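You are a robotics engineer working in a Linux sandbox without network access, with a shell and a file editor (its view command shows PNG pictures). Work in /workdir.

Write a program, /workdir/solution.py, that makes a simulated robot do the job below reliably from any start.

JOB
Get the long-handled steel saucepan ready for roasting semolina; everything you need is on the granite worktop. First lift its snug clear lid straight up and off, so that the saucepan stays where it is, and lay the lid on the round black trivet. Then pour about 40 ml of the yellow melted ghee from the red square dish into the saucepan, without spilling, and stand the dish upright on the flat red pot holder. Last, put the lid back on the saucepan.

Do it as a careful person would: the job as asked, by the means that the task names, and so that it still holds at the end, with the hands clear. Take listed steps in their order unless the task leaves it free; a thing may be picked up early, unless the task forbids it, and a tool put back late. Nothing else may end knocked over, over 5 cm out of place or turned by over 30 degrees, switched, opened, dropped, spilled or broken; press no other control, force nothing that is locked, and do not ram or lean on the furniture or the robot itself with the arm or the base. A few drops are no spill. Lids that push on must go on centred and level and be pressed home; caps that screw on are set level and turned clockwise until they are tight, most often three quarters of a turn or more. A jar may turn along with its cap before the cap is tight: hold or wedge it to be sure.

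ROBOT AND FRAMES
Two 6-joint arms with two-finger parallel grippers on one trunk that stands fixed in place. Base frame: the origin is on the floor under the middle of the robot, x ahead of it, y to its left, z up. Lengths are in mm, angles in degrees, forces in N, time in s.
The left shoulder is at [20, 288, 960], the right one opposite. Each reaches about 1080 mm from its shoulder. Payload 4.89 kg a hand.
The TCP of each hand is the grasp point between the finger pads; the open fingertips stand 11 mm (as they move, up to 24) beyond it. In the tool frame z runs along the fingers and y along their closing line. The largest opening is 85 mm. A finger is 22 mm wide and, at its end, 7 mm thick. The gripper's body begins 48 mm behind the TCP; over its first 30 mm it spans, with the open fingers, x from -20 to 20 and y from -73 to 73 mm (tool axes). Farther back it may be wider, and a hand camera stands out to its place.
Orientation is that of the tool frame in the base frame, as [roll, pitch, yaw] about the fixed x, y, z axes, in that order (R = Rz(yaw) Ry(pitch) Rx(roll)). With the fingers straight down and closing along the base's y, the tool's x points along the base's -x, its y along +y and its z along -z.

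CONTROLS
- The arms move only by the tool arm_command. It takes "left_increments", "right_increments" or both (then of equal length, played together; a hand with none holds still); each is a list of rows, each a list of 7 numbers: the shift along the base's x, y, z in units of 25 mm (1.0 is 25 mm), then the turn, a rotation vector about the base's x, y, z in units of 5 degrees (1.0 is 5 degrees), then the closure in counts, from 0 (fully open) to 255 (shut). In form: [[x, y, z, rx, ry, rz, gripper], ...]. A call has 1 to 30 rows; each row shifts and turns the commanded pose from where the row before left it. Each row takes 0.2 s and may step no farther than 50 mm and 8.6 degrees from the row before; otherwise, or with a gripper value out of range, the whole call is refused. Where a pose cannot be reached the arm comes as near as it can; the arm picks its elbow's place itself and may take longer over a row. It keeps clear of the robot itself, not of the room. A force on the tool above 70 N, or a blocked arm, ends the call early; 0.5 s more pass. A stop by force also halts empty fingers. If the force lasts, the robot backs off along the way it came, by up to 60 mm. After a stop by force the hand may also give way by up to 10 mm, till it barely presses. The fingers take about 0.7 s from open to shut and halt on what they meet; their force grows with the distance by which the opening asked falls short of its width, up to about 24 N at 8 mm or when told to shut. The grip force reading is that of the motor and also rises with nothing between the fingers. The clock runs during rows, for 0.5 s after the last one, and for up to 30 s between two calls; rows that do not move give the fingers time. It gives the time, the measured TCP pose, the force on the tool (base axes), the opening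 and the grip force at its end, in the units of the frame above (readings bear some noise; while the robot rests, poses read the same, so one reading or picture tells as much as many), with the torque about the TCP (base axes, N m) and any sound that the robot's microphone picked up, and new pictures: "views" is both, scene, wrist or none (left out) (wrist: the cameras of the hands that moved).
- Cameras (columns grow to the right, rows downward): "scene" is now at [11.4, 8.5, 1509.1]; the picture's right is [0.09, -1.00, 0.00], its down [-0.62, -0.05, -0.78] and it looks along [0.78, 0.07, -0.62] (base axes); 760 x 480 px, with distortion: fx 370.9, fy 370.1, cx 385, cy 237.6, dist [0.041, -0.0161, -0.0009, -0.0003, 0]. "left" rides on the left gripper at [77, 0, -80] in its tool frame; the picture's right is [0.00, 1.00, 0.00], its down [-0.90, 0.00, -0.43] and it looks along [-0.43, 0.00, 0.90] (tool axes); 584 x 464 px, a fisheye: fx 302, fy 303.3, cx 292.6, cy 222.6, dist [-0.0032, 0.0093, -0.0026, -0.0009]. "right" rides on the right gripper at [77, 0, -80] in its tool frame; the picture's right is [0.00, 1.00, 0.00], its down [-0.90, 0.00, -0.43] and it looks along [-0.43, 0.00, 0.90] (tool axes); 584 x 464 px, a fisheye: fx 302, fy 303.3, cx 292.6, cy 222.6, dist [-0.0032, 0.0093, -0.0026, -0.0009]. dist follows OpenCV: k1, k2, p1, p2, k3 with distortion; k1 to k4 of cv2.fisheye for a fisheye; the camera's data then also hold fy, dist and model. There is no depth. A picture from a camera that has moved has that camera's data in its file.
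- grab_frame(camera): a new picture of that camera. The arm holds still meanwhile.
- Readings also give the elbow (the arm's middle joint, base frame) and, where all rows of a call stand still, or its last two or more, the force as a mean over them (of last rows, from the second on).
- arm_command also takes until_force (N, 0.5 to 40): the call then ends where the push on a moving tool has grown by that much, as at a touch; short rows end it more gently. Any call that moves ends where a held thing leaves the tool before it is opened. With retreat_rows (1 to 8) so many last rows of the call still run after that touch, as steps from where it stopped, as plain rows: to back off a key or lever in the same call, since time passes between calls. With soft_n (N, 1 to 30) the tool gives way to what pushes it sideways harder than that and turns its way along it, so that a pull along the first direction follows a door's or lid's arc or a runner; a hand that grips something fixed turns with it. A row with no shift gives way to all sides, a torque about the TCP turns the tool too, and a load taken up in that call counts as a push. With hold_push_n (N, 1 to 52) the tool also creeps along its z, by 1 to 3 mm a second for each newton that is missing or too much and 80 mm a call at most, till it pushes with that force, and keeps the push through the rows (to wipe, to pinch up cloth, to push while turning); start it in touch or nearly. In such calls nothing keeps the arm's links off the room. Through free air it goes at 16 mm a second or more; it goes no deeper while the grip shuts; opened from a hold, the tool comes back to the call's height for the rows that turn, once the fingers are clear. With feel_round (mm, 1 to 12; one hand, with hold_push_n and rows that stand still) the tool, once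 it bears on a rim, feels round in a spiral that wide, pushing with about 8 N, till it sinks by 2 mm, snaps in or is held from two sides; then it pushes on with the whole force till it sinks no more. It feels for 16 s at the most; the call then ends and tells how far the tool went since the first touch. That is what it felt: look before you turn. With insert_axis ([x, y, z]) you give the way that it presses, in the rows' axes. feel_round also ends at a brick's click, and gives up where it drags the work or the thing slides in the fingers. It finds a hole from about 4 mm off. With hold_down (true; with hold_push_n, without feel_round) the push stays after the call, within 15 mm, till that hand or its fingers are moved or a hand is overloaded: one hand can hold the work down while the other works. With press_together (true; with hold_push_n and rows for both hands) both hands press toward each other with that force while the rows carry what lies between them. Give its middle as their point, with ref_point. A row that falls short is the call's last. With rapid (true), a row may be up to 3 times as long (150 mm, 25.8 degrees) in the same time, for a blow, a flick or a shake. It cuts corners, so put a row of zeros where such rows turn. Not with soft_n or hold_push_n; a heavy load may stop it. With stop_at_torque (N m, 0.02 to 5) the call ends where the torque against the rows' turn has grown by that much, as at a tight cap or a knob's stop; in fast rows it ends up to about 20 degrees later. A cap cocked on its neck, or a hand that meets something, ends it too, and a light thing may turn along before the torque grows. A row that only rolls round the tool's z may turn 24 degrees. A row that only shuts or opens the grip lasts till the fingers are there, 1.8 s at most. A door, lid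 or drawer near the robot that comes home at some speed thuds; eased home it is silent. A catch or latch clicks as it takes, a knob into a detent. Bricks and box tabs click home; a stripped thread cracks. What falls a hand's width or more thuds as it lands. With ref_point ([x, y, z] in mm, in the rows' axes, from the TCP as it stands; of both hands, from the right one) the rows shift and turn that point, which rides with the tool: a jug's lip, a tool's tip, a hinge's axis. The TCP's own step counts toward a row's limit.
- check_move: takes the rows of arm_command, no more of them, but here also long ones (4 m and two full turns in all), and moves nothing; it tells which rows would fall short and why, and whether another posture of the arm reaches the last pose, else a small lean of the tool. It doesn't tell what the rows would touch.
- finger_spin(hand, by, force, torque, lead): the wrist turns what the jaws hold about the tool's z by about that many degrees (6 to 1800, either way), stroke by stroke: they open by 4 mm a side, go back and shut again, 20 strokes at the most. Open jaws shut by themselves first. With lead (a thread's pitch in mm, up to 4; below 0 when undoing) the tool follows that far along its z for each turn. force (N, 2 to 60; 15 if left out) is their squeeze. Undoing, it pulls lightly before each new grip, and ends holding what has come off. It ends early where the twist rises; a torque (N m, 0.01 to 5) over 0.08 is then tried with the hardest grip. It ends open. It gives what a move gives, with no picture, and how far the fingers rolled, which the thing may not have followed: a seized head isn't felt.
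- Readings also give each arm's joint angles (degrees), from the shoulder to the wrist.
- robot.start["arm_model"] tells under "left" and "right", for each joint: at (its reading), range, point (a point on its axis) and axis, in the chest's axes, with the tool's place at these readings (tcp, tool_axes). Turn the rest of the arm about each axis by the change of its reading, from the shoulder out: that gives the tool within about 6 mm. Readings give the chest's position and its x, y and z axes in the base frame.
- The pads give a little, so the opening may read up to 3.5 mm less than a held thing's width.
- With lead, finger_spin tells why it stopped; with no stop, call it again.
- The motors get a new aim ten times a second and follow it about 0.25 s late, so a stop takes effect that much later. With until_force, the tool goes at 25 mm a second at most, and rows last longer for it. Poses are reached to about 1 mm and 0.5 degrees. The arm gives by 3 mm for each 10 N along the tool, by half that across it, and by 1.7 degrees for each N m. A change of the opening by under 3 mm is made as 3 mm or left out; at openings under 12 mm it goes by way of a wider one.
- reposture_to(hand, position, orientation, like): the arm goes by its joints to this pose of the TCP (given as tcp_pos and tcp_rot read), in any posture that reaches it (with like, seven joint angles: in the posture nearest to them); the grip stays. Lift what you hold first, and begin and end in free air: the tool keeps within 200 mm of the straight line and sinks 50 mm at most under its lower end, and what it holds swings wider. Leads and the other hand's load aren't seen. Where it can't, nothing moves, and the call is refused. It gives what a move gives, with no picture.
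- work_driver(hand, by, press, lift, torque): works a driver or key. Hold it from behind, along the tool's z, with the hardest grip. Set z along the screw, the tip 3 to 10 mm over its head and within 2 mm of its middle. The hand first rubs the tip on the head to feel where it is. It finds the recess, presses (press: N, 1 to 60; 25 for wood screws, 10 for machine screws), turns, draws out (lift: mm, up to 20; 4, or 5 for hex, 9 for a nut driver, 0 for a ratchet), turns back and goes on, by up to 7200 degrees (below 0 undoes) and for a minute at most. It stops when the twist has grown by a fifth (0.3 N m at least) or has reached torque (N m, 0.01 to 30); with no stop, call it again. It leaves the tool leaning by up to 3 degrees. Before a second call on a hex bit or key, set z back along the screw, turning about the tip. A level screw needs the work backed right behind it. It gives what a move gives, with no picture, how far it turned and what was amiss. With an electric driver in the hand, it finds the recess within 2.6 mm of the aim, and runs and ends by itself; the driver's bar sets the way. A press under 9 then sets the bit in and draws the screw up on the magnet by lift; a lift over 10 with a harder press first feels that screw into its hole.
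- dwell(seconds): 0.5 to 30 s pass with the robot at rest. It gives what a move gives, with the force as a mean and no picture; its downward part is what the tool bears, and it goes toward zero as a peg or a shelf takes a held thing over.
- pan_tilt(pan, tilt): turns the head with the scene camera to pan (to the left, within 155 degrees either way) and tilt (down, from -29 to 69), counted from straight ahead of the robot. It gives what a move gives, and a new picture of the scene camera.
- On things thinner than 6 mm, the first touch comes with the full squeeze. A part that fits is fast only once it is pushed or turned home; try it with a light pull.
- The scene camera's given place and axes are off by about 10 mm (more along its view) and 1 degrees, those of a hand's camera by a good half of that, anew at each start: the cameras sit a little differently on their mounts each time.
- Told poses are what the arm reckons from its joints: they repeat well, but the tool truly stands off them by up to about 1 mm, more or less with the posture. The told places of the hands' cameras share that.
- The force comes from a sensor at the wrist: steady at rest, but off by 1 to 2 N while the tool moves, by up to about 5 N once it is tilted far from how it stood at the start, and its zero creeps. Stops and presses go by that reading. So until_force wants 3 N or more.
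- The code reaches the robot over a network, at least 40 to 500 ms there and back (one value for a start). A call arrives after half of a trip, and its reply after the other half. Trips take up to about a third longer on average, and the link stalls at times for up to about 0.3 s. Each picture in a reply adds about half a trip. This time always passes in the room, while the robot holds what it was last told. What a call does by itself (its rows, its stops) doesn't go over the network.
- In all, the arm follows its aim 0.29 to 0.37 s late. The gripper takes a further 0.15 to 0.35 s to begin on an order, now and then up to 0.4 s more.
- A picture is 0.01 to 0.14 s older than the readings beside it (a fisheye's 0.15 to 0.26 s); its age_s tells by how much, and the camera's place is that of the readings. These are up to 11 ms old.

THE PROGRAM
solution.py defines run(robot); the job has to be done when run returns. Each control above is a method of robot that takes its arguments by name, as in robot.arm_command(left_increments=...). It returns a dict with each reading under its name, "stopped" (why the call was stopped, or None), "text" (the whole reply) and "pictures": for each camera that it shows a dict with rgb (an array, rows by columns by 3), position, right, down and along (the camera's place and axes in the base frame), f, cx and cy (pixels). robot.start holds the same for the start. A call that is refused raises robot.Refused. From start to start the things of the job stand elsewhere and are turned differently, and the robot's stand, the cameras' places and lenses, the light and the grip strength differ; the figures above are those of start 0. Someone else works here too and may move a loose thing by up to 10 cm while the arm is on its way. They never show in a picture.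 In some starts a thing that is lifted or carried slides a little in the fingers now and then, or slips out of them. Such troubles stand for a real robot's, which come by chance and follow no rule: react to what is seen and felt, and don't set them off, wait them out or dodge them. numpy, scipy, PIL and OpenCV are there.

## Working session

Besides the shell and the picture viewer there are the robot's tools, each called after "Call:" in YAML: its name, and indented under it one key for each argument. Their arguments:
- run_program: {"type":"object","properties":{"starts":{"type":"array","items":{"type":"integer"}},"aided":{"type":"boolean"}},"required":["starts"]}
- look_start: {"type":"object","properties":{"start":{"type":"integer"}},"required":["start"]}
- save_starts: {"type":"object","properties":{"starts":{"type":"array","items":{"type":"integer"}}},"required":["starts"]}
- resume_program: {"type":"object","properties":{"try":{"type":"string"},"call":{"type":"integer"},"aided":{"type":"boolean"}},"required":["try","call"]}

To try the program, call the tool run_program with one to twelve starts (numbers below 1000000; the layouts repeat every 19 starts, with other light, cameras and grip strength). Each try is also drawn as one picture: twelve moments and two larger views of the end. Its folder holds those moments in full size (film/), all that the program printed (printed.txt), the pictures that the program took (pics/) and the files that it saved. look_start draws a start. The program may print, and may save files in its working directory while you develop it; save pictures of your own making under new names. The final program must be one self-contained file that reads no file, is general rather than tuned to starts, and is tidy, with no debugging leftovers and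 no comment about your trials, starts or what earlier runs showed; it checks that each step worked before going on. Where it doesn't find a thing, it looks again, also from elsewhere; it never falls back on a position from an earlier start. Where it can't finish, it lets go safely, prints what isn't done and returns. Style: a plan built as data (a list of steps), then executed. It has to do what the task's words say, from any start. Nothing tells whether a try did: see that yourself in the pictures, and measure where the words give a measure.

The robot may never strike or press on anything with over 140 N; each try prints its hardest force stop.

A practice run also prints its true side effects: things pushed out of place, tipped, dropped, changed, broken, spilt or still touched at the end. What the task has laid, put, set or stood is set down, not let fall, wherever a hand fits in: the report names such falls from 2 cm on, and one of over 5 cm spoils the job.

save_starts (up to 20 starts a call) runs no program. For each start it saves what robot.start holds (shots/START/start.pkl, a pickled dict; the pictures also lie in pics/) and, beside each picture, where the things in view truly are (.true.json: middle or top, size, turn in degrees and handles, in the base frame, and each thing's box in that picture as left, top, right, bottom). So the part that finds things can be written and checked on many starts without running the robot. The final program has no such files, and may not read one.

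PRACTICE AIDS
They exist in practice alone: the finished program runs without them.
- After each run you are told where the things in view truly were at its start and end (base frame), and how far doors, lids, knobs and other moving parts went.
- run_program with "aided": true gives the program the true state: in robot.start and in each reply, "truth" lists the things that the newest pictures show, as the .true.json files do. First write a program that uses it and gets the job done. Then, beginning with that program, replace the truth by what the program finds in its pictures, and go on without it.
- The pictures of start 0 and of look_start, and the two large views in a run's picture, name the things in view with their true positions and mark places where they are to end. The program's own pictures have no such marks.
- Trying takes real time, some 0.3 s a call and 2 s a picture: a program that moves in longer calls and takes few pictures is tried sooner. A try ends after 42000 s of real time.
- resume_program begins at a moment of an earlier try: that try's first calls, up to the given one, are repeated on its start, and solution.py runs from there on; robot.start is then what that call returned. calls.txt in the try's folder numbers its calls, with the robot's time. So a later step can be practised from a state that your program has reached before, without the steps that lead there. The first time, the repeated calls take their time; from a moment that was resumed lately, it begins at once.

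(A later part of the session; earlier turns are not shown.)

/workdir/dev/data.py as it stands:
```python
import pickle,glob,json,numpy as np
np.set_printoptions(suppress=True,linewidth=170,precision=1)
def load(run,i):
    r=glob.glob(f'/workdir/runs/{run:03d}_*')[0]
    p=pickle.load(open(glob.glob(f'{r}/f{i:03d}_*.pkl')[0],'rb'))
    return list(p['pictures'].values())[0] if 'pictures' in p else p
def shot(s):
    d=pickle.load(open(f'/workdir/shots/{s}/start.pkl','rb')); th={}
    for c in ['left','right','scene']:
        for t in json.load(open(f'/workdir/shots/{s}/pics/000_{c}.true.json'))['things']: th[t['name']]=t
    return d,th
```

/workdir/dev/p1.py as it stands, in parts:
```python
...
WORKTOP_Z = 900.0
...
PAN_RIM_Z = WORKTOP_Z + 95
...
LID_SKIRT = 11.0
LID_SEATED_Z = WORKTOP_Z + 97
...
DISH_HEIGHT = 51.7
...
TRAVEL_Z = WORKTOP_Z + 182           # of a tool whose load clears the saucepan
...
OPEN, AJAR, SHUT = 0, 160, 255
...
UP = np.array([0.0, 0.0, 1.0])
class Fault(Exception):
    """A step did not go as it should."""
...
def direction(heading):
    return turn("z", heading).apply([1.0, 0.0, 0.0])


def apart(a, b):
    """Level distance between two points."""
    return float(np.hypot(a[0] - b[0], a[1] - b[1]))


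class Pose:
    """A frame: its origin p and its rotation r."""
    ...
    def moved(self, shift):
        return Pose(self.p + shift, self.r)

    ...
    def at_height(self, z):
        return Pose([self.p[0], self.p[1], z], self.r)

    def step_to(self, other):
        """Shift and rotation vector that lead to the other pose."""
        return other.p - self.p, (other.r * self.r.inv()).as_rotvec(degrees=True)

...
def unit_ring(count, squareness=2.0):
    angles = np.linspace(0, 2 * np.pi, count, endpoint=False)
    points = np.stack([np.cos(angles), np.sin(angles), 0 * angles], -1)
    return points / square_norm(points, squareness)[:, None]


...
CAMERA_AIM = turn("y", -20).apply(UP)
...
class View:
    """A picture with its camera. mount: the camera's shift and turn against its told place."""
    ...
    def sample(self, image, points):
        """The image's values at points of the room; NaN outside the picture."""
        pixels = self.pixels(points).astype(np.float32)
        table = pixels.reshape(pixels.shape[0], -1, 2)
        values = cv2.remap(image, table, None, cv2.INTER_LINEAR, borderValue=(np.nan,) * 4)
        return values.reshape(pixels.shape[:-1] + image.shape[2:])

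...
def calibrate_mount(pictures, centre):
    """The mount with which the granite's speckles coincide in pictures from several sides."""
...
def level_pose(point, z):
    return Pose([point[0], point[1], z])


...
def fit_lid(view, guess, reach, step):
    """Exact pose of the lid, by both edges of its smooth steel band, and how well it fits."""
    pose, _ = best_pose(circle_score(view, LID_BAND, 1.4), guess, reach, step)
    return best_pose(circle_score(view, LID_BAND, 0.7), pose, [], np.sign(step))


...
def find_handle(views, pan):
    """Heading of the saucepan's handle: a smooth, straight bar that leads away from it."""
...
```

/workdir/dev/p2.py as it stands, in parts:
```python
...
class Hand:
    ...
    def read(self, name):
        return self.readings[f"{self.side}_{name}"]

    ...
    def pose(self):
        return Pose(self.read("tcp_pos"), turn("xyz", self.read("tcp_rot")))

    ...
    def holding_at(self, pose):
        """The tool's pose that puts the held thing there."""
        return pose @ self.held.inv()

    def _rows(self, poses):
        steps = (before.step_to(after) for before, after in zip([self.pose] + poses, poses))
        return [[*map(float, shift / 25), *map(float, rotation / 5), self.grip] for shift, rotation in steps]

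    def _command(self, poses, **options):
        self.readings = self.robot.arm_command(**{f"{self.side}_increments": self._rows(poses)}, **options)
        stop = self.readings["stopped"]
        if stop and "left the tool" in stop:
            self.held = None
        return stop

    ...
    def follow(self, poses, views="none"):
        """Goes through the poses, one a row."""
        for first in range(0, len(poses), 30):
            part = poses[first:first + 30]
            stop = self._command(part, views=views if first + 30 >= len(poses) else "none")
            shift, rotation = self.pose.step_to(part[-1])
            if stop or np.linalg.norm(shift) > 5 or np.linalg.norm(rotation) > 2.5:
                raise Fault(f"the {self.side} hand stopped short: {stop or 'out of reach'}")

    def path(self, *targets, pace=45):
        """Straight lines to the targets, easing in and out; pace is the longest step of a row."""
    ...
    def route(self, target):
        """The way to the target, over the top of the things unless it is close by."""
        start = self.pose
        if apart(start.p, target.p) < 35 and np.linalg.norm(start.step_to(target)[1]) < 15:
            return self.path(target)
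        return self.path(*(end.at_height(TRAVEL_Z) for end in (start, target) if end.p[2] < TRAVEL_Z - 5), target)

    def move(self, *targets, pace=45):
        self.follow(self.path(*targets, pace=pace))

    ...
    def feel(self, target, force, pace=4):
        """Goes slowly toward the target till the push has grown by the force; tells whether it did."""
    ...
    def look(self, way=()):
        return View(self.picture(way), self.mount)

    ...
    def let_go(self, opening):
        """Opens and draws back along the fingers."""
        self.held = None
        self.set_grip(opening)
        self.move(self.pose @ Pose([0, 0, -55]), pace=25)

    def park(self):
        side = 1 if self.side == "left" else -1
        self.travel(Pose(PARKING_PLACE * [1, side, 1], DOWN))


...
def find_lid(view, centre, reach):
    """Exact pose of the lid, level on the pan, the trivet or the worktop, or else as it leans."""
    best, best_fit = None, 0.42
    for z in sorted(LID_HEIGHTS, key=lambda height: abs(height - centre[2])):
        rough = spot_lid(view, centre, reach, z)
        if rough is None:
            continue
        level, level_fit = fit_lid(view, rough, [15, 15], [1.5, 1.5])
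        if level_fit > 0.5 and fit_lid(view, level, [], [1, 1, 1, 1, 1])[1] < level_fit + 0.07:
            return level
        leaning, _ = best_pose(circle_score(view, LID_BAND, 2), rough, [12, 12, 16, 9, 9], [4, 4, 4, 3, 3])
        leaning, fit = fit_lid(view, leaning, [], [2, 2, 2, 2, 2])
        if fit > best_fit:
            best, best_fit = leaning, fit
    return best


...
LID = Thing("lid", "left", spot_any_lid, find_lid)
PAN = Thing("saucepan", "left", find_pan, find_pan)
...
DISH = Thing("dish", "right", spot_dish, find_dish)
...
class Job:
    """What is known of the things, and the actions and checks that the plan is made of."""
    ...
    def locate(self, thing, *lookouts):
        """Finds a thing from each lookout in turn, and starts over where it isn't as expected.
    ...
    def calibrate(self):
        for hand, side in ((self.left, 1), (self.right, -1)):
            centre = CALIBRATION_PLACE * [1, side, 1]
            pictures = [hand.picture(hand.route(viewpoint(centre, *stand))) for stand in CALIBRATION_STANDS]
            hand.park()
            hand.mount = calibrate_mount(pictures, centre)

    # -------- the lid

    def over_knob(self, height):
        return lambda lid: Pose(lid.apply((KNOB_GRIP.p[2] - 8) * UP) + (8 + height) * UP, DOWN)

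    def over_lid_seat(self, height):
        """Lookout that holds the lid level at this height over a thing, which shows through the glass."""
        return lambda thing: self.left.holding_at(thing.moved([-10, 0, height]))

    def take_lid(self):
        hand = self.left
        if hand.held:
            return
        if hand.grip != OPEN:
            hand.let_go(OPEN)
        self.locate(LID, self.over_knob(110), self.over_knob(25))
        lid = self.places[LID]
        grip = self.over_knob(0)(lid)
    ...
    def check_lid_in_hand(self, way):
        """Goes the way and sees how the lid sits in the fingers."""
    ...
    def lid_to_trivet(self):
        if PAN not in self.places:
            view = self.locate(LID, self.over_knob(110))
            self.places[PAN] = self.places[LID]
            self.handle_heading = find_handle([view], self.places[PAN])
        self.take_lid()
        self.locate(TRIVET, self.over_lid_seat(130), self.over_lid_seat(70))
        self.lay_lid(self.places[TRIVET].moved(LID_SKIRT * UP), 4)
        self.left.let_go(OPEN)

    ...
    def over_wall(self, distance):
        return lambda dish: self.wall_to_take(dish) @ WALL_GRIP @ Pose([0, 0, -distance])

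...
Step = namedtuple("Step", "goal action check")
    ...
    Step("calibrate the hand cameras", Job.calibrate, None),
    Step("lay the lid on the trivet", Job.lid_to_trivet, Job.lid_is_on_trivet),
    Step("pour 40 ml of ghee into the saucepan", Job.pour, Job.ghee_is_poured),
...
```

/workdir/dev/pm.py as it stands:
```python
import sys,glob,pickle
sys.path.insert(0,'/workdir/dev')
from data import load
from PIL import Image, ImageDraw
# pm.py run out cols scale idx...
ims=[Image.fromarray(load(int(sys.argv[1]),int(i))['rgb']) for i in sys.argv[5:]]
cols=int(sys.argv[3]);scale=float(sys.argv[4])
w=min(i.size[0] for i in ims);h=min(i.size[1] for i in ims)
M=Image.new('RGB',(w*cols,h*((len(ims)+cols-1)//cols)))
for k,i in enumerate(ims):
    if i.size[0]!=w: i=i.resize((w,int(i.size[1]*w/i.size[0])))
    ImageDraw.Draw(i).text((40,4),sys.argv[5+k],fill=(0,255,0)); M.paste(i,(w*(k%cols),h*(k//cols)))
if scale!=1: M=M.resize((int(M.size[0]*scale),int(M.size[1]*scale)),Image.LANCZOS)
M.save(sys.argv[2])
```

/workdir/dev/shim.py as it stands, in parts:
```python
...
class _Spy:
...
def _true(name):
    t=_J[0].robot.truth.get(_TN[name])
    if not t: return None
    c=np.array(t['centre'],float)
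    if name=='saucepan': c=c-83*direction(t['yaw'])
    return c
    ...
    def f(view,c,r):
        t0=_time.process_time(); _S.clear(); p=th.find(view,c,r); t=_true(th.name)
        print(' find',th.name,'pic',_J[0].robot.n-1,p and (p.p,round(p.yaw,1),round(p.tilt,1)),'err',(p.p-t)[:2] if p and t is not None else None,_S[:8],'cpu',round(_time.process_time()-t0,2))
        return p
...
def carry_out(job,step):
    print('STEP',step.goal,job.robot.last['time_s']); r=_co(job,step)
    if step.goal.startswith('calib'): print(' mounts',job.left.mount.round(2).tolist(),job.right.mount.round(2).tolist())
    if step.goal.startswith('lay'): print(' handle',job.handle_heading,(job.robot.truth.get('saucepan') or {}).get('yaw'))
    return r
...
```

```bash
cd /workdir; ls runs/009_start23 runs/008_start0 | head -80; python -c "
import sys; sys.path.insert(0,'dev')
from data import *
for run,idx in ((9,(12,14,15,19)),(8,(12,13))):
  for i in idx:
    p=load(run,i)
    print(run,i,[t for t in p['truth'] if 'sauce' in t['name']])
import glob
n=len(glob.glob('runs/008_start0/f*.pkl'));p=load(8,n-1);print([t for t in p['truth'] if 'sauce' in t['name']])
"
```

```text
runs/008_start0:
calls.txt
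f000_scene_.pkl
f001_scene_.pkl
f002_scene_.pkl
f003_scene_.pkl
f004_left_.pkl
f005_left_.pkl
f006_left_.pkl
f007_left_.pkl
f008_right_.pkl
f009_right_.pkl
f010_right_.pkl
f011_right_.pkl
f012_left_.pkl
f013_left_.pkl
f014_left_.pkl
f015_left_.pkl
f016_left_.pkl
f017_left_.pkl
f018_left_.pkl
f019_left_.pkl
f020_right_.pkl
f021_right_.pkl
f022_right_.pkl
f023_left_.pkl
f024_right_.pkl
f025_right_.pkl
f026_right_.pkl
f027_right_.pkl
f028_right_.pkl
f029_left_.pkl
f030_left_.pkl
f031_left_.pkl
f032_left_.pkl
f033_left_.pkl
f034_left_.pkl
f035_left_.pkl
film
film.png
pics
printed.txt
solution.py

runs/009_start23:
calls.txt
f000_scene_.pkl
f001_scene_.pkl
f002_scene_.pkl
f003_scene_.pkl
f004_left_.pkl
f005_left_.pkl
f006_left_.pkl
f007_left_.pkl
f008_right_.pkl
f009_right_.pkl
f010_right_.pkl
f011_right_.pkl
f012_left_.pkl
f013_left_.pkl
f014_left_.pkl
f015_left_.pkl
f016_left_.pkl
f017_left_.pkl
f018_left_.pkl
f019_left_.pkl
film
film.png
pics
printed.txt
solution.py
9 12 [{'name': 'saucepan lid', 'centre': [650.0, 150.0, 1015.0], 'size': [180.0, 180.0, 58.0], 'yaw': -90.0, 'tilt': 0, 'foot_top_z': [986.0, 1045.0], 'handles': [[650.0, 150.0, 1038.0]]}, {'name': 'saucepan', 'centre': [650.0, 67.0, 949.0], 'size': [344.0, 178.0, 97.0], 'yaw': -90.0, 'tilt': 0, 'foot_top_z': [900.0, 997.0], 'handles': [[650.0, -43.0, 985.0]]}]
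9 14 [{'name': 'saucepan lid', 'centre': [650.0, 150.0, 1015.0], 'size': [180.0, 180.0, 58.0], 'yaw': -90.0, 'tilt': 0, 'foot_top_z': [986.0, 1045.0], 'handles': [[650.0, 150.0, 1038.0]]}, {'name': 'saucepan', 'centre': [650.0, 67.0, 949.0], 'size': [344.0, 178.0, 97.0], 'yaw': -90.0, 'tilt': 0, 'foot_top_z': [900.0, 997.0], 'handles': [[650.0, -43.0, 985.0]]}]
9 15 [{'name': 'saucepan lid', 'centre': [650.0, 152.0, 1055.0], 'size': [180.0, 180.0, 58.0], 'yaw': -90.0, 'tilt': 1, 'foot_top_z': [1024.0, 1086.0], 'handles': [[650.0, 152.0, 1079.0]]}, {'name': 'saucepan', 'centre': [650.0, 67.0, 949.0], 'size': [344.0, 178.0, 97.0], 'yaw': -90.0, 'tilt': 0, 'foot_top_z': [900.0, 997.0], 'handles': [[650.0, -43.0, 985.0]]}]
9 19 [{'name': 'saucepan lid', 'centre': [647.0, 149.0, 1036.0], 'size': [180.0, 180.0, 58.0], 'yaw': -90.0, 'tilt': 1, 'foot_top_z': [1004.0, 1068.0], 'handles': [[647.0, 149.0, 1059.0]]}, {'name': 'saucepan', 'centre': [650.0, 67.0, 949.0], 'size': [344.0, 178.0, 97.0], 'yaw': -90.0, 'tilt': 0, 'foot_top_z': [900.0, 997.0], 'handles': [[650.0, -43.0, 985.0]]}]
8 12 [{'name': 'saucepan lid', 'centre': [650.0, 100.0, 1015.0], 'size': [180.0, 180.0, 58.0], 'yaw': -90.0, 'tilt': 0, 'foot_top_z': [986.0, 1045.0], 'handles': [[650.0, 100.0, 1038.0]]}, {'name': 'saucepan', 'centre': [650.0, 17.0, 949.0], 'size': [344.0, 178.0, 97.0], 'yaw': -90.0, 'tilt': 0, 'foot_top_z': [900.0, 997.0], 'handles': [[650.0, -93.0, 985.0]]}]
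8 13 [{'name': 'saucepan lid', 'centre': [650.0, 100.0, 1015.0], 'size': [180.0, 180.0, 58.0], 'yaw': -90.0, 'tilt': 0, 'foot_top_z': [986.0, 1045.0], 'handles': [[650.0, 100.0, 1038.0]]}, {'name': 'saucepan', 'centre': [650.0, 17.0, 949.0], 'size': [344.0, 178.0, 97.0], 'yaw': -90.0, 'tilt': 0, 'foot_top_z': [900.0, 997.0], 'handles': [[650.0, -93.0, 985.0]]}]
[{'name': 'saucepan lid', 'centre': [651.0, 99.0, 1016.0], 'size': [180.0, 180.0, 58.0], 'yaw': -90.0, 'tilt': 0, 'foot_top_z': [986.0, 1046.0], 'handles': [[651.0, 99.0, 1039.0]]}, {'name': 'saucepan', 'centre': [650.0, 17.0, 949.0], 'size': [344.0, 178.0, 97.0], 'yaw': -90.0, 'tilt': 0, 'foot_top_z': [900.0, 997.0], 'handles': [[650.0, -93.0, 985.0]]}]
```

```bash
cd /workdir; python dev/pm.py 9 /tmp/m.png 3 0.8 12 13 14 15 18 19
```

```text
(no output)
```

View /tmp/m.png

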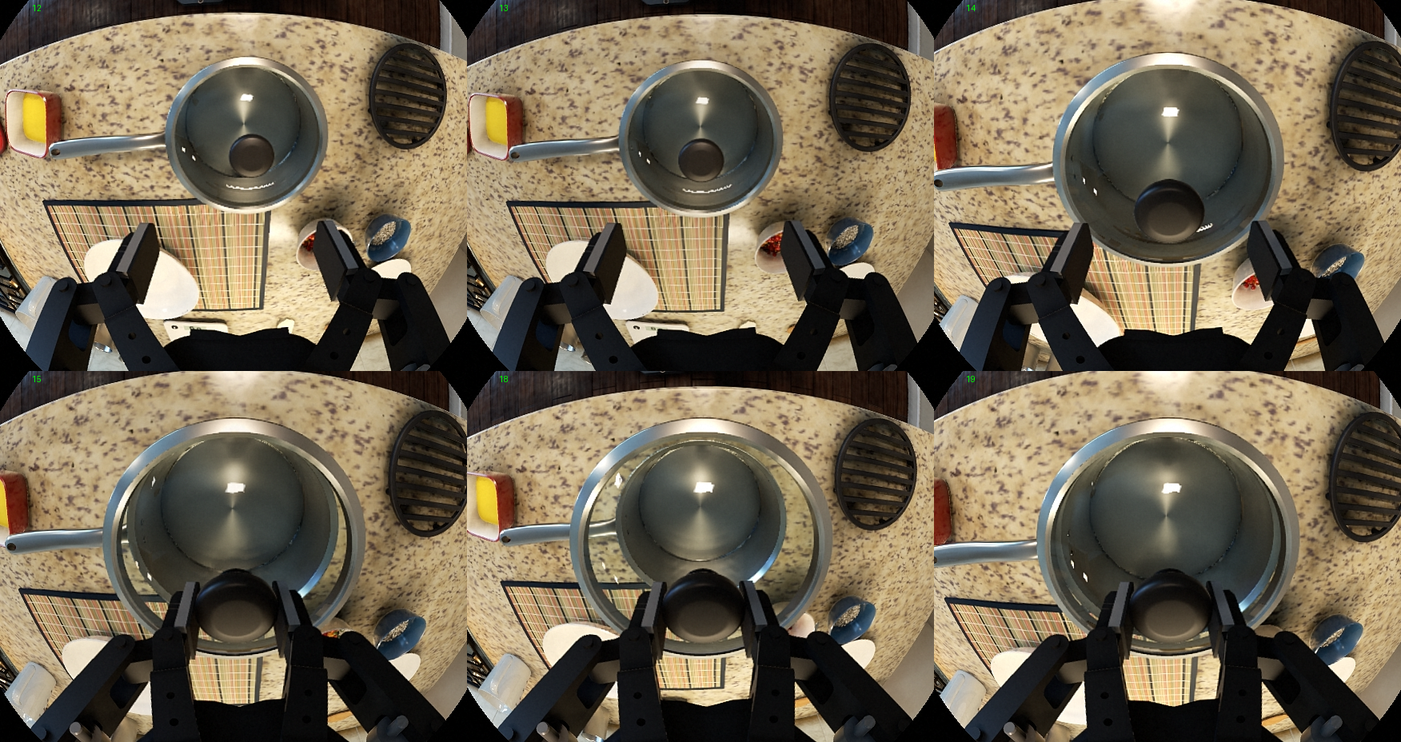

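```bash
cd /workdir; python - <<'E'
import sys; sys.path.insert(0,'dev')
from data import *
for s in range(19):
    d,th=shot(s)
    print(s,[ (k,th[k]['foot_top_z'],th[k]['tilt']) for k in ('saucepan lid','red square dish','trivet','pot holder') if k in th])
E
python - <<'E'
import re
p='/workdir/dev/p2.py'; s=open(p).read()
s=s.replace('''            stop = self._command(part, views=views if first + 30 >= len(poses) else "none")
            shift, rotation = self.pose.step_to(part[-1])
            if stop or np.linalg.norm(shift) > 5 or np.linalg.norm(rotation) > 2.5:
                raise Fault(f"the {self.side} hand stopped short: {stop or 'out of reach'}")
''','''            wanted = views if first + 30 >= len(poses) else "none"
            stop = self._command(part, views=wanted)
            if not stop and not self.is_near(part[-1], 5) and self.is_near(part[-1], 15):
                stop = self._command(3 * part[-1:], views=wanted)
            if stop or not self.is_near(part[-1], 5):
                raise Fault(f"the {self.side} hand stopped short: {stop or 'out of reach'}")
''')
s=s.replace('''    def _rows(self, poses):''','''    def is_near(self, pose, slack):
        """Whether the tool is within so many mm, and half as many degrees, of the pose."""
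        shift, rotation = self.pose.step_to(pose)
        return np.linalg.norm(shift) < slack and np.linalg.norm(rotation) < slack / 2

    def _rows(self, poses):''')
s=s.replace('''        start = self.pose
        if apart(start.p, target.p) < 35 and np.linalg.norm(start.step_to(target)[1]) < 15:
            return self.path(target)
        return self.path(*(end.at_height(TRAVEL_Z) for end in (start, target) if end.p[2] < TRAVEL_Z - 5), target)
''','''        if self.is_near(target.at_height(self.pose.p[2]), 35):
            return self.path(target)
        return self.path(*(end.at_height(TRAVEL_Z) for end in (self.pose, target) if end.p[2] < TRAVEL_Z - 5), target)
''')
s=s.replace('''        level, level_fit = fit_lid(view, rough, [15, 15], [1.5, 1.5])
''','''        level, level_fit = fit_lid(view, rough, [15, 15, 3], [1.5, 1.5, 3])
''')
s=s.replace('''            hand.mount = calibrate_mount(pictures, centre)

''','''            hand.mount = calibrate_mount(pictures, centre)

    def gauge(self):
        """Trues up each hand camera along its view, on a thing whose height is known."""
        for thing, lookout, z in ((LID, self.over_knob(90), LID_SEATED_Z),
                                  (DISH, self.over_wall(135), WORKTOP_Z + DISH_HEIGHT)):
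            hand = self.hands[thing.side]
            view = self.locate(thing, lookout)
            if thing is LID:
                self.note_pan(view)
            hand.mount[2] += np.clip(self.places[thing].p[2] - z, -5, 5) / CAMERA_AIM[2]
            hand.park()

    def note_pan(self, view):
        """Takes the saucepan's place from that of the lid on it, and its handle from the view."""
        self.places[PAN] = level_pose(self.places[LID].p, PAN_RIM_Z)
        self.handle_heading = find_handle([view], self.places[PAN])

''')
s=s.replace('''        if PAN not in self.places:
            view = self.locate(LID, self.over_knob(110))
            self.places[PAN] = self.places[LID]
            self.handle_heading = find_handle([view], self.places[PAN])
        self.take_lid()
''','''        if not self.left.held:
            view = self.locate(LID, self.over_knob(110))
            if self.places[LID].p[2] > PAN_RIM_Z - 5:
                self.note_pan(view)
        self.take_lid()
''')
s=s.replace('''    Step("lay the lid on the trivet"''','''    Step("gauge the hand cameras", Job.gauge, None),
    Step("lay the lid on the trivet"''')
open(p,'w').write(s)
p='/workdir/dev/shim.py'; s=open(p).read()
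s=s.replace("if step.goal.startswith('calib')","if step.goal.startswith(('calib','gauge'))")
open(p,'w').write(s)
E
cat > dev/x1.py <<'E'
def _exp(self):
    h=self.left
    def tr(): return {k:(t['centre'],t['tilt'],t.get('foot_top_z'),t['handles'][0][2]) for k,t in self.robot.truth.items() if 'saucepan' in k}
    v=self.locate(LID,self.over_knob(50)); f=fit_lid(v,self.places[LID],[],[1]*5)[0]; print('  FIRST',f.p,f.r.as_rotvec(degrees=True),tr())
    for off,mode in [((0,0),0),((2,0),0),((0,3),0),((-4,0),0),((0,-6),0),((4,0),1),((-9,0),1)]:
        print('OFFSET',off,mode)
        self.places[PAN]=Pose(np.append(_true('saucepan')[:2],995))
        self.take_lid()
        self.locate(PAN, self.over_lid_seat(75))
        seat=self.places[PAN].at_height(997).moved([*off,0])
        self.check_lid_in_hand(h.path(h.holding_at(seat.moved(19*UP))))
        h.move(h.holding_at(seat.moved((LID_SKIRT + 4) * UP)))
        h.feel(h.holding_at(seat.moved(-8*UP)),5); h.look(); print('  touch',h.load.p,h.read('mean force'),h.read('torque'),tr())
        if mode==0:
            h.feel(h.holding_at(seat.moved(-8*UP)),12); h.look(); print('  touch2',h.load.p,h.read('mean force'),h.read('torque'),tr())
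        else:
            h._command([h.pose]*10,hold_push_n=10,soft_n=1); print('  push',h.load.p,h.read('wrist_force'),h.read('torque'))
        h.let_go(OPEN)
        v=self.locate(LID,self.over_knob(50)); f=fit_lid(v,self.places[LID],[],[1]*5)[0]
        print('  RESULT',f.p,f.r.as_rotvec(degrees=True),tr())
PLAN=PLAN[:3]+[Step('exp',_exp,None)]
ATTEMPTS=1
E
cat dev/p1.py dev/p2.py dev/shim.py dev/x1.py > solution.py; python -c "import solution"
```

```text
0 [('saucepan lid', [986.0, 1045.0], 0), ('red square dish', [900.0, 953.0], 0), ('trivet', [900.0, 918.0], 0), ('pot holder', [900.0, 912.0], 0)]
1 [('saucepan lid', [986.0, 1045.0], 0), ('red square dish', [900.0, 953.0], 0), ('trivet', [900.0, 918.0], 0), ('pot holder', [900.0, 912.0], 0)]
2 [('saucepan lid', [986.0, 1045.0], 0), ('red square dish', [900.0, 953.0], 0), ('trivet', [900.0, 918.0], 0), ('pot holder', [900.0, 912.0], 0)]
3 [('saucepan lid', [986.0, 1045.0], 0), ('red square dish', [900.0, 953.0], 0), ('trivet', [900.0, 918.0], 0), ('pot holder', [900.0, 912.0], 0)]
4 [('saucepan lid', [986.0, 1045.0], 0), ('red square dish', [900.0, 953.0], 0), ('trivet', [900.0, 918.0], 0), ('pot holder', [900.0, 912.0], 0)]
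5 [('saucepan lid', [986.0, 1045.0], 0), ('red square dish', [900.0, 953.0], 0), ('trivet', [900.0, 918.0], 0), ('pot holder', [900.0, 912.0], 0)]
6 [('saucepan lid', [986.0, 1045.0], 0), ('red square dish', [900.0, 953.0], 0), ('trivet', [900.0, 918.0], 0), ('pot holder', [900.0, 912.0], 0)]
7 [('saucepan lid', [986.0, 1045.0], 0), ('red square dish', [900.0, 953.0], 0), ('trivet', [900.0, 918.0], 0), ('pot holder', [900.0, 912.0], 0)]
8 [('saucepan lid', [986.0, 1045.0], 0), ('red square dish', [900.0, 953.0], 0), ('trivet', [900.0, 918.0], 0), ('pot holder', [900.0, 912.0], 0)]
9 [('saucepan lid', [986.0, 1045.0], 0), ('red square dish', [900.0, 953.0], 0), ('trivet', [900.0, 918.0], 0), ('pot holder', [900.0, 912.0], 0)]
10 [('saucepan lid', [986.0, 1045.0], 0), ('red square dish', [900.0, 953.0], 0), ('trivet', [900.0, 918.0], 0), ('pot holder', [900.0, 912.0], 0)]
11 [('saucepan lid', [986.0, 1045.0], 0), ('red square dish', [900.0, 953.0], 0), ('trivet', [900.0, 918.0], 0), ('pot holder', [900.0, 912.0], 0)]
12 [('saucepan lid', [986.0, 1045.0], 0), ('red square dish', [900.0, 953.0], 0), ('trivet', [900.0, 918.0], 0), ('pot holder', [900.0, 912.0], 0)]
13 [('saucepan lid', [986.0, 1045.0], 0), ('red square dish', [900.0, 953.0], 0), ('trivet', [900.0, 918.0], 0), ('pot holder', [900.0, 912.0], 0)]
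14 [('saucepan lid', [986.0, 1045.0], 0), ('red square dish', [900.0, 953.0], 0), ('trivet', [900.0, 918.0], 0), ('pot holder', [900.0, 912.0], 0)]
15 [('saucepan lid', [986.0, 1045.0], 0), ('red square dish', [900.0, 953.0], 0), ('trivet', [900.0, 918.0], 0), ('pot holder', [900.0, 912.0], 0)]
16 [('saucepan lid', [986.0, 1045.0], 0), ('red square dish', [900.0, 953.0], 0), ('trivet', [900.0, 918.0], 0), ('pot holder', [900.0, 912.0], 0)]
17 [('saucepan lid', [986.0, 1045.0], 0), ('red square dish', [900.0, 953.0], 0), ('trivet', [900.0, 918.0], 0), ('pot holder', [900.0, 912.0], 0)]
18 [('saucepan lid', [986.0, 1045.0], 0), ('red square dish', [900.0, 953.0], 0), ('trivet', [900.0, 918.0], 0), ('pot holder', [900.0, 912.0], 0)]
```

Call:
run_program:
  starts: [23]
  aided: true

```text
start 23: the program ran to its end; ended at 356 s after 153 calls; force stops 0; side effects: none; picture: runs/010_start23/film.png
truly, at the start (base frame, mm): saucepan lid middle [650.0, 150.0, 1015.0], turned -90.0 degrees; trivet middle [590.0, 429.0, 909.0], turned 90.0 degrees; red square dish middle [612.0, -196.0, 926.0], turned 164.0 degrees; saucepan middle [650.0, 67.0, 949.0], turned -90.0 degrees; pot holder middle [592.0, -441.0, 906.0], turned -167.0 degrees
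truly, at the end (base frame, mm): saucepan lid middle [653.0, 155.0, 1015.0], turned -89.0 degrees; trivet middle [590.0, 429.0, 909.0], turned 90.0 degrees; red square dish middle [612.0, -196.0, 926.0], turned 164.0 degrees; saucepan middle [650.0, 71.0, 949.0], turned -91.0 degrees; pot holder middle [592.0, -441.0, 906.0], turned -167.0 degrees; small white bowl middle [850.0, 290.0, 926.0], turned -90.0 degrees; small blue bowl middle [850.0, 430.0, 926.0], turned -90.0 degrees; wide white bowl middle [935.0, -50.0, 932.0], turned -90.0 degrees; bamboo placemat middle [935.0, -30.0, 901.0], its own corners [[769.0, 197.0, 902.0], [781.0, -263.0, 902.0], [1100.0, -257.0, 902.0], [1088.0, 204.0, 902.0]], 100% lying open; teaspoon middle [950.0, 385.0, 907.0], turned 2.0 degrees
truly, parts that move: top baking unit drawer slides from 0 (shut) to 475 (open) mm: 0 at the start, 0 to 0 on the way, 0 at the end; simmer burner knob turns from 0 (shut) to 170 (open) degrees: 0 at the start, 0 to 0 on the way, 0 at the end
[1.2, 0.65, 0.6, 0.67, 0.62] cpu 0.35
    324.0 l 1 [657.4, 150.4, 1067.8] [179.7, 0.1, -180.0] F [-0.2, -0.7, -0.4] w 85.3  
    326.1 l 5 [658.2, 150.6, 1048.2] [-179.8, 0.0, 180.0] F [0.0, 0.4, 0.5] w 85.3 8 
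    330.2 l 1 [658.2, 151.0, 1048.4] [-179.8, 0.0, 179.9] F [-0.3, 0.0, 2.5] w 40.8  
    333.1 l 9 [657.3, 149.8, 1063.4] [179.7, 0.0, -180.0] F [0.2, 0.2, -3.6] w 40.8  
    336.2 l 3 [657.5, 150.1, 1082.3] [-179.8, 0.0, -180.0] F [0.0, 0.4, -3.4] w 40.8  
 held left pic 64 [-1.7  0.2 -4.3] [-0.3 -6.1 -0. ] tilt 6.1
    338.5 l 3 [648.5, 154.9, 1121.5] [179.6, -6.0, -180.0] F [0.6, 0.0, -3.4] w 40.8  
 find saucepan pic 65 (array([654.7, 153.5, 995. ]), 0.0, 0.0) err [ 3.2 -0.5] [0.38, 0.39] cpu 0.2
    340.8 l 4 [653.5, 153.0, 1067.9] [179.6, -6.4, -179.5] F [0.4, -0.3, -3.0] w 40.8  
 held left pic 66 [-1.4 -0.1 -4.4] [-0.2 -6.1 -0.5] tilt 0.4
    342.6 l 1 [652.2, 153.3, 1064.0] [-179.9, -5.9, -179.6] F [0.6, -0.3, -3.1] w 40.8  
    345.0 l 6 [652.6, 153.0, 1048.7] [179.5, -6.3, -179.5] F [-0.6, 0.1, -2.2] w 40.8 5 stopped in row 6 (left hand): the force on the tool changed by as much as w
    346.5 l 2 [652.6, 153.1, 1048.8] [179.6, -6.3, -179.5] F [-0.1, 0.0, -2.9] w 40.8  
  touch [645.4 153.3 996.9] [-0.16, -0.11, -2.89] [0.04, -0.03, 0.02] {'saucepan lid': ([648.0, 153.0, 1019.0], 2, [984.0, 1053.0], 1042.0), 'saucepan': ([650.0, 71.0, 949.0], 0, [900.0, 997.0], 985.0)}
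    349.8 l 10 [652.7, 152.8, 1048.5] [179.4, -6.5, -179.4] F [-1.4, 0.3, 6.8] w 40.8  
  push [645.3 153.2 996.7] [-1.4, 0.3, 6.8] [0.07, -0.04, 0.04]
    352.1 l 1 [652.7, 152.9, 1048.6] [179.4, -6.6, -179.4] F [0.0, -0.2, -0.3] w 84.8  
    354.2 l 5 [658.4, 152.9, 1098.3] [179.4, -6.6, -179.4] F [0.3, 0.1, -0.3] w 84.8  
    355.9 l 3 [657.7, 150.2, 1098.1] [180.0, 0.0, -180.0] F [0.0, 0.2, -0.5] w 84.8  
 find lid pic 68 (array([653.4, 154.6, 997.8]), 0.0, 0.0) err [ 0.4 -0.4] [1.39, 0.83, 0.79, 0.83, 0.79] cpu 0.33
  RESULT [653.5 154.1 997.6] [ 0.6 -0.  -0. ] {'saucepan lid': ([653.0, 155.0, 1015.0], 0, [986.0, 1045.0], 1039.0), 'saucepan': ([650.0, 71.0, 949.0], 0, [900.0, 997.0], 985.0)}
Traceback (most recent call last):
  File "solution.py", line 1125, in run
    try: _run(_Spy(robot))
         ~~~~^^^^^^^^^^^^^
  File "solution.py", line 1056, in run
    print(f"Done, with {job.ghee_at_first - job.ghee_now:.0f} ml of ghee poured.")
                        ~~~~~~~~~~~~~~~~~~^~~~~~~~~~~~~~
TypeError: unsupported operand type(s) for -: 'NoneType' and 'NoneType'
```

```bash
cd /workdir; grep -v '^    [0-9 ]*\.[0-9] [lr] ' runs/010_start23/printed.txt | cut -c1-330
```

```text
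STEP find the things on the worktop 0.0
STEP calibrate the hand cameras 13.8
 mounts [-1.28, -0.63, -6.98, -0.26, 0.3, 0.64] [-2.97, 4.47, -9.47, 0.04, 0.37, -0.9]
STEP gauge the hand cameras 52.3
 find lid pic 12 (array([651. , 150.1, 994.9]), 0.0, 0.0) err [1.  0.1] [1.4, 0.8, 0.75, 0.8, 0.75] cpu 0.34
 find dish pic 13 (array([ 612.1, -197. ,  951.3]), -15.3, 0.1) err [ 0.1 -1. ] [1.0, 0.26, 0.29] cpu 0.17
 mounts [-1.28, -0.63, -9.24, -0.26, 0.3, 0.64] [-2.97, 4.47, -9.88, 0.04, 0.37, -0.9]
STEP exp 68.0
 find lid pic 14 (array([650.2, 150. , 997.5]), 0.0, 0.0) err [ 0.2 -0. ] [1.42, 0.82, 0.79, 0.83, 0.79] cpu 0.32
  FIRST [650.2 149.8 997.4] [ 0.2 -0.1 -0. ] {'saucepan lid': ([650.0, 150.0, 1015.0], 0, [986.0, 1045.0], 1038.0), 'saucepan': ([650.0, 67.0, 949.0], 0, [900.0, 997.0], 985.0)}
OFFSET (0, 0) 0
 find lid pic 15 (array([650. , 149.7, 997.1]), 0.0, 0.0) err [ 0.  -0.3] [1.44, 0.8, 0.74, 0.81, 0.74] cpu 0.33
 find lid pic 16 (array([650.2, 149.9, 997.5]), 0.0, 0.0) err [ 0.2 -0.1] [1.28, 0.8, 0.76, 0.81, 0.77] cpu 0.33
 held left pic 17 [0.1 0.5 0.1] [-0.   0.2 -0.4] tilt 0.2
 find saucepan pic 18 (array([651.6, 149.4, 995. ]), 0.0, 0.0) err [ 1.6 -0.6] [0.38, 0.39] cpu 0.22
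 held left pic 19 [ 0.2  0.1 -0.3] [-0.   0.1 -0.4] tilt 0.3
  touch [651.5 149.5 998. ] [0.32, 0.27, -2.8] [-0.02, 0.04, 0.0] {'saucepan lid': ([652.0, 150.0, 1016.0], 0, [986.0, 1046.0], 1039.0), 'saucepan': ([650.0, 67.0, 949.0], 0, [900.0, 997.0], 985.0)}
  touch2 [651.5 149.5 997.9] [0.25, 0.23, -2.6] [-0.05, 0.02, 0.0] {'saucepan lid': ([652.0, 150.0, 1016.0], 0, [986.0, 1046.0], 1039.0), 'saucepan': ([650.0, 67.0, 949.0], 0, [900.0, 997.0], 985.0)}
 find lid pic 22 (array([652. , 149.6, 998.2]), 0.0, 0.0) err [ 0.  -0.4] [1.42, 0.83, 0.8, 0.84, 0.8] cpu 0.31
  RESULT [651.9 149.2 998.2] [0.7 0.  0. ] {'saucepan lid': ([652.0, 150.0, 1016.0], 0, [986.0, 1046.0], 1039.0), 'saucepan': ([650.0, 67.0, 949.0], 0, [900.0, 997.0], 985.0)}
OFFSET (2, 0) 0
 find lid pic 23 (array([651.8, 149.6, 997.8]), 0.0, 0.0) err [-0.2 -0.4] [1.41, 0.79, 0.74, 0.8, 0.74] cpu 0.31
 find lid pic 24 (array([652. , 150.1, 998.4]), 0.0, 0.0) err [-0.   0.1] [1.29, 0.78, 0.75, 0.8, 0.77] cpu 0.33
 held left pic 25 [-0.2  0.3  0.5] [-0.1 -0.   0.2] tilt 0.1
 find saucepan pic 26 (array([649., 150., 995.]), 0.0, 0.0) err [-1.  0.] [0.38, 0.42] cpu 0.21
 held left pic 27 [-0.8  0.4  0.4] [-0.1 -0.3  0.2] tilt 0.3
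  touch [651.3 150.2 998.2] [-0.26, 0.28, -2.87] [-0.05, -0.03, 0.01] {'saucepan lid': ([652.0, 150.0, 1016.0], 0, [986.0, 1046.0], 1039.0), 'saucepan': ([650.0, 67.0, 949.0], 0, [900.0, 997.0], 985.0)}
  touch2 [651.4 150.1 998.1] [-0.41, 0.37, -2.59] [-0.07, -0.05, 0.0] {'saucepan lid': ([652.0, 150.0, 1016.0], 0, [986.0, 1046.0], 1039.0), 'saucepan': ([650.0, 67.0, 949.0], 0, [900.0, 997.0], 985.0)}
 find lid pic 30 (array([651.9, 150.2, 998. ]), 0.0, 0.0) err [-0.1  0.2] [1.42, 0.83, 0.79, 0.83, 0.79] cpu 0.3
  RESULT [651.9 149.8 998.1] [ 0.5 -0.   0. ] {'saucepan lid': ([652.0, 150.0, 1016.0], 0, [986.0, 1046.0], 1039.0), 'saucepan': ([650.0, 67.0, 949.0], 0, [900.0, 997.0], 985.0)}
OFFSET (0, 3) 0
 find lid pic 31 (array([652. , 149.8, 997.5]), 0.0, 0.0) err [ 0.  -0.2] [1.4, 0.79, 0.73, 0.79, 0.73] cpu 0.29
 find lid pic 32 (array([652.2, 150.2, 998.1]), 0.0, 0.0) err [0.2 0.2] [1.26, 0.79, 0.76, 0.8, 0.77] cpu 0.29
 held left pic 33 [-1.3  0.8 -0.7] [-0.4 -0.4 -0.4] tilt 0.5
 find saucepan pic 34 (array([649. , 149.7, 995. ]), 0.0, 0.0) err [-1.  -0.3] [0.35, 0.41] cpu 0.21
 held left pic 35 [-1.  -0.1 -0.4] [ 0.   0.1 -0.3] tilt 0.7
  touch [ 648.8  151.7 1001.7] [-0.16, -0.01, -3.15] [0.01, -0.01, 0.01] {'saucepan lid': ([648.0, 152.0, 1019.0], 1, [988.0, 1050.0], 1042.0), 'saucepan': ([650.0, 68.0, 949.0], 0, [900.0, 997.0], 985.0)}
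  touch2 [649.7 151.9 999.1] [-0.51, -0.13, -3.1] [-0.01, -0.06, 0.02] {'saucepan lid': ([649.0, 152.0, 1017.0], 0, [987.0, 1047.0], 1040.0), 'saucepan': ([650.0, 68.0, 949.0], 0, [900.0, 997.0], 985.0)}
 find lid pic 38 (array([648.2, 153.1, 997.8]), 0.0, 0.0) err [0.2 0.1] [1.39, 0.81, 0.78, 0.82, 0.79] cpu 0.31
  RESULT [648.6 152.6 998.1] [0.6 0.6 0. ] {'saucepan lid': ([648.0, 153.0, 1016.0], 0, [986.0, 1046.0], 1039.0), 'saucepan': ([650.0, 69.0, 949.0], 0, [900.0, 997.0], 985.0)}
OFFSET (-4, 0) 0
 find lid pic 39 (array([648.3, 152.7, 997.2]), 0.0, 0.0) err [ 0.3 -0.3] [1.43, 0.79, 0.73, 0.8, 0.73] cpu 0.33
 find lid pic 40 (array([647.7, 153.2, 998.2]), 0.0, 0.0) err [-0.3  0.2] [1.25, 0.79, 0.77, 0.8, 0.78] cpu 0.31
 held left pic 41 [ 0.  -0.3 -0.1] [ 0.2 -0.3 -0. ] tilt 0.5
 find saucepan pic 42 (array([649.9, 152.7, 995. ]), 0.0, 0.0) err [1.3 0.7] [0.4, 0.38] cpu 0.21
 held left pic 43 [ 0.3 -0.2 -0.1] [ 0.1 -0.2 -0. ] tilt 0.1
  touch [ 646.2  152.8 1000.1] [0.53, 0.36, -1.76] [-0.1, 0.04, 0.01] {'saucepan lid': ([646.0, 153.0, 1018.0], 2, [986.0, 1050.0], 1041.0), 'saucepan': ([650.0, 70.0, 949.0], 0, [900.0, 997.0], 985.0)}
  touch2 [ 646.   152.2 1000.2] [0.84, 0.39, -2.16] [-0.02, 0.0, 0.0] {'saucepan lid': ([646.0, 153.0, 1018.0], 2, [986.0, 1050.0], 1041.0), 'saucepan': ([650.0, 70.0, 949.0], 0, [900.0, 997.0], 985.0)}
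 find lid pic 46 (array([647.3, 153.2, 997.7]), 0.0, 0.0) err [-0.7  0.2] [1.41, 0.81, 0.77, 0.82, 0.78] cpu 0.32
  RESULT [647.7 153.  998.1] [ 0.2  0.9 -0. ] {'saucepan lid': ([648.0, 153.0, 1016.0], 0, [986.0, 1046.0], 1039.0), 'saucepan': ([650.0, 70.0, 949.0], 0, [900.0, 997.0], 985.0)}
OFFSET (0, -6) 0
 find lid pic 47 (array([647. , 153. , 997.5]), 0.0, 0.0) err [-1.  0.] [1.43, 0.8, 0.74, 0.81, 0.74] cpu 0.33
 find lid pic 48 (array([646.7, 153.1, 998. ]), 0.0, 0.0) err [-1.3  0.1] [1.25, 0.8, 0.76, 0.8, 0.78] cpu 0.35
 held left pic 49 [ 1.1 -0.2  0.7] [0.2 0.4 0. ] tilt 0.2
 find saucepan pic 50 (array([646.4, 153.3, 995. ]), 0.0, 0.0) err [-2.2  0.3] [0.43, 0.4] cpu 0.23
 held left pic 51 [ 0.8 -0.1  0.7] [ 0.2  0.4 -0. ] tilt 0.3
  touch [ 646.7  147.6 1003.6] [0.36, 0.54, -3.27] [-0.05, 0.05, 0.01] {'saucepan lid': ([646.0, 148.0, 1021.0], 2, [988.0, 1054.0], 1044.0), 'saucepan': ([650.0, 70.0, 949.0], 0, [900.0, 997.0], 985.0)}
  touch2 [ 646.7  147.5 1000.9] [-0.03, 0.59, -0.99] [-0.15, 0.0, 0.0] {'saucepan lid': ([646.0, 147.0, 1019.0], 4, [982.0, 1056.0], 1042.0), 'saucepan': ([650.0, 69.0, 949.0], 0, [900.0, 997.0], 985.0)}
 find lid pic 54 (array([ 645.1,  145.1, 1000.6]), -0.1, 3.8) err [-0.9 -1.9] [1.36, 0.7, 0.63, 0.93, 0.89, 0.86, 0.92, 0.89] cpu 6.03
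  RESULT [ 645.1  145.2 1000.6] [-3.1  2.2 -0. ] {'saucepan lid': ([646.0, 147.0, 1019.0], 4, [981.0, 1056.0], 1042.0), 'saucepan': ([650.0, 69.0, 949.0], 0, [900.0, 997.0], 985.0)}
OFFSET (4, 0) 1
 find lid pic 55 (array([ 645.1,  145.2, 1000.7]), -0.1, 3.7) err [-0.9 -1.8] [1.36, 0.79, 0.71, 0.92, 0.84, 0.89, 0.91, 0.84] cpu 6.2
 find lid pic 56 (array([643.9, 145.3, 996.2]), 0.0, 0.0) err [-2.1 -1.7] [1.23, 0.71, 0.64, 0.71, 0.64] cpu 0.35
 held left pic 57 [ 0.2 -0.5 -1. ] [ 1.1 -1.2  0. ] tilt 1.4
 find saucepan pic 58 (array([650.5, 152.7, 995. ]), 0.0, 0.0) err [0.5 0.7] [0.43, 0.44] cpu 0.21
 held left pic 59 [ 0.7 -0.2 -0.8] [ 0.8 -0.6 -0. ] tilt 0.8
  touch [ 654.2  152.6 1002.4] [-0.1, 0.02, -3.61] [0.0, -0.02, 0.0] {'saucepan lid': ([657.0, 153.0, 1024.0], 2, [991.0, 1057.0], 1047.0), 'saucepan': ([650.0, 70.0, 949.0], 0, [900.0, 997.0], 985.0)}
  push [653.5 152.1 996.8] [0.6, 0.9, 6.6] [-0.36, -0.1, -0.03]
 find lid pic 61 (array([657.4, 150.4, 998. ]), 0.0, 0.0) err [ 0.4 -0.6] [1.29, 0.65, 0.61, 0.69, 0.65] cpu 0.39
  RESULT [657.4 150.1 999.3] [-0.4  2.1  0. ] {'saucepan lid': ([657.0, 151.0, 1018.0], 3, [982.0, 1055.0], 1042.0), 'saucepan': ([650.0, 72.0, 949.0], 0, [900.0, 997.0], 985.0)}
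OFFSET (-9, 0) 1
 find lid pic 62 (array([ 658. ,  150. , 1001.8]), 0.0, 0.0) err [ 1. -1.] [1.41, 0.82, 0.77, 0.84, 0.82] cpu 0.39
 find lid pic 63 (array([ 657.7,  150.3, 1000. ]), 0.0, 0.0) err [ 0.7 -0.7] [1.2, 0.65, 0.6, 0.67, 0.62] cpu 0.35
 held left pic 64 [-1.7  0.2 -4.3] [-0.3 -6.1 -0. ] tilt 6.1
 find saucepan pic 65 (array([654.7, 153.5, 995. ]), 0.0, 0.0) err [ 3.2 -0.5] [0.38, 0.39] cpu 0.2
 held left pic 66 [-1.4 -0.1 -4.4] [-0.2 -6.1 -0.5] tilt 0.4
  touch [645.4 153.3 996.9] [-0.16, -0.11, -2.89] [0.04, -0.03, 0.02] {'saucepan lid': ([648.0, 153.0, 1019.0], 2, [984.0, 1053.0], 1042.0), 'saucepan': ([650.0, 71.0, 949.0], 0, [900.0, 997.0], 985.0)}
  push [645.3 153.2 996.7] [-1.4, 0.3, 6.8] [0.07, -0.04, 0.04]
 find lid pic 68 (array([653.4, 154.6, 997.8]), 0.0, 0.0) err [ 0.4 -0.4] [1.39, 0.83, 0.79, 0.83, 0.79] cpu 0.33
  RESULT [653.5 154.1 997.6] [ 0.6 -0.  -0. ] {'saucepan lid': ([653.0, 155.0, 1015.0], 0, [986.0, 1045.0], 1039.0), 'saucepan': ([650.0, 71.0, 949.0], 0, [900.0, 997.0], 985.0)}
Traceback (most recent call last):
  File "solution.py", line 1125, in run
    try: _run(_Spy(robot))
         ~~~~^^^^^^^^^^^^^
  File "solution.py", line 1056, in run
    print(f"Done, with {job.ghee_at_first - job.ghee_now:.0f} ml of ghee poured.")
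                        ~~~~~~~~~~~~~~~~~~^~~~~~~~~~~~~~
TypeError: unsupported operand type(s) for -: 'NoneType' and 'NoneType'
```

```bash
cd /workdir; cat dev/p1.py dev/p2.py > /tmp/sol.py; cat > t7.py <<'E'
import sys; sys.path.insert(0,'dev'); sys.path.insert(0,'/tmp')
from data import *
from sol import *
from PIL import Image
def pan_true(p):
    t=[t for t in p['truth'] if t['name']=='saucepan'][0]
    return np.array(t['centre'],float)-83*direction(t['yaw'])
rows=[]
for run,i in ((10,18),(10,26),(9,16),(8,31),(8,32),(8,33),(8,23)):
    p=load(run,i); v=View(p,p['mount']); c=pan_true(p); c[2]=995
    print(run,i,p['cam'],p['state']['left_tcp_pos'],c)
    rad=np.arange(70,100,0.25)
    pts=unit_ring(1200)[None]*rad[:,None,None]+c
    im=np.nan_to_num(v.sample(v.rgb,pts)); im[[40,80],::8]=[255,0,0]
    rows.append(im[::-1]); rows.append(np.zeros((4,1200,3)))
Image.fromarray(np.vstack(rows).clip(0,255).astype(np.uint8)).save('/tmp/m.png')
E
python t7.py; python dev/pm.py 10 /tmp/m2.png 2 1.2 18 54 56 61
```

```text
10 18 left [639.6, 149.4, 1118.0] [650. 150. 995.]
10 26 left [640.0, 149.0, 1117.4] [650. 150. 995.]
9 16 left [641.4, 148.4, 1191.5] [650. 150. 995.]
8 31 left [586.8, 544.8, 1082.3] [650. 100. 995.]
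8 32 left [638.1, 102.0, 1162.3] [650. 100. 995.]
8 33 left [638.6, 99.2, 1117.8] [650. 100. 995.]
8 23 left [551.6, 401.6, 1273.6] [650. 100. 995.]
```

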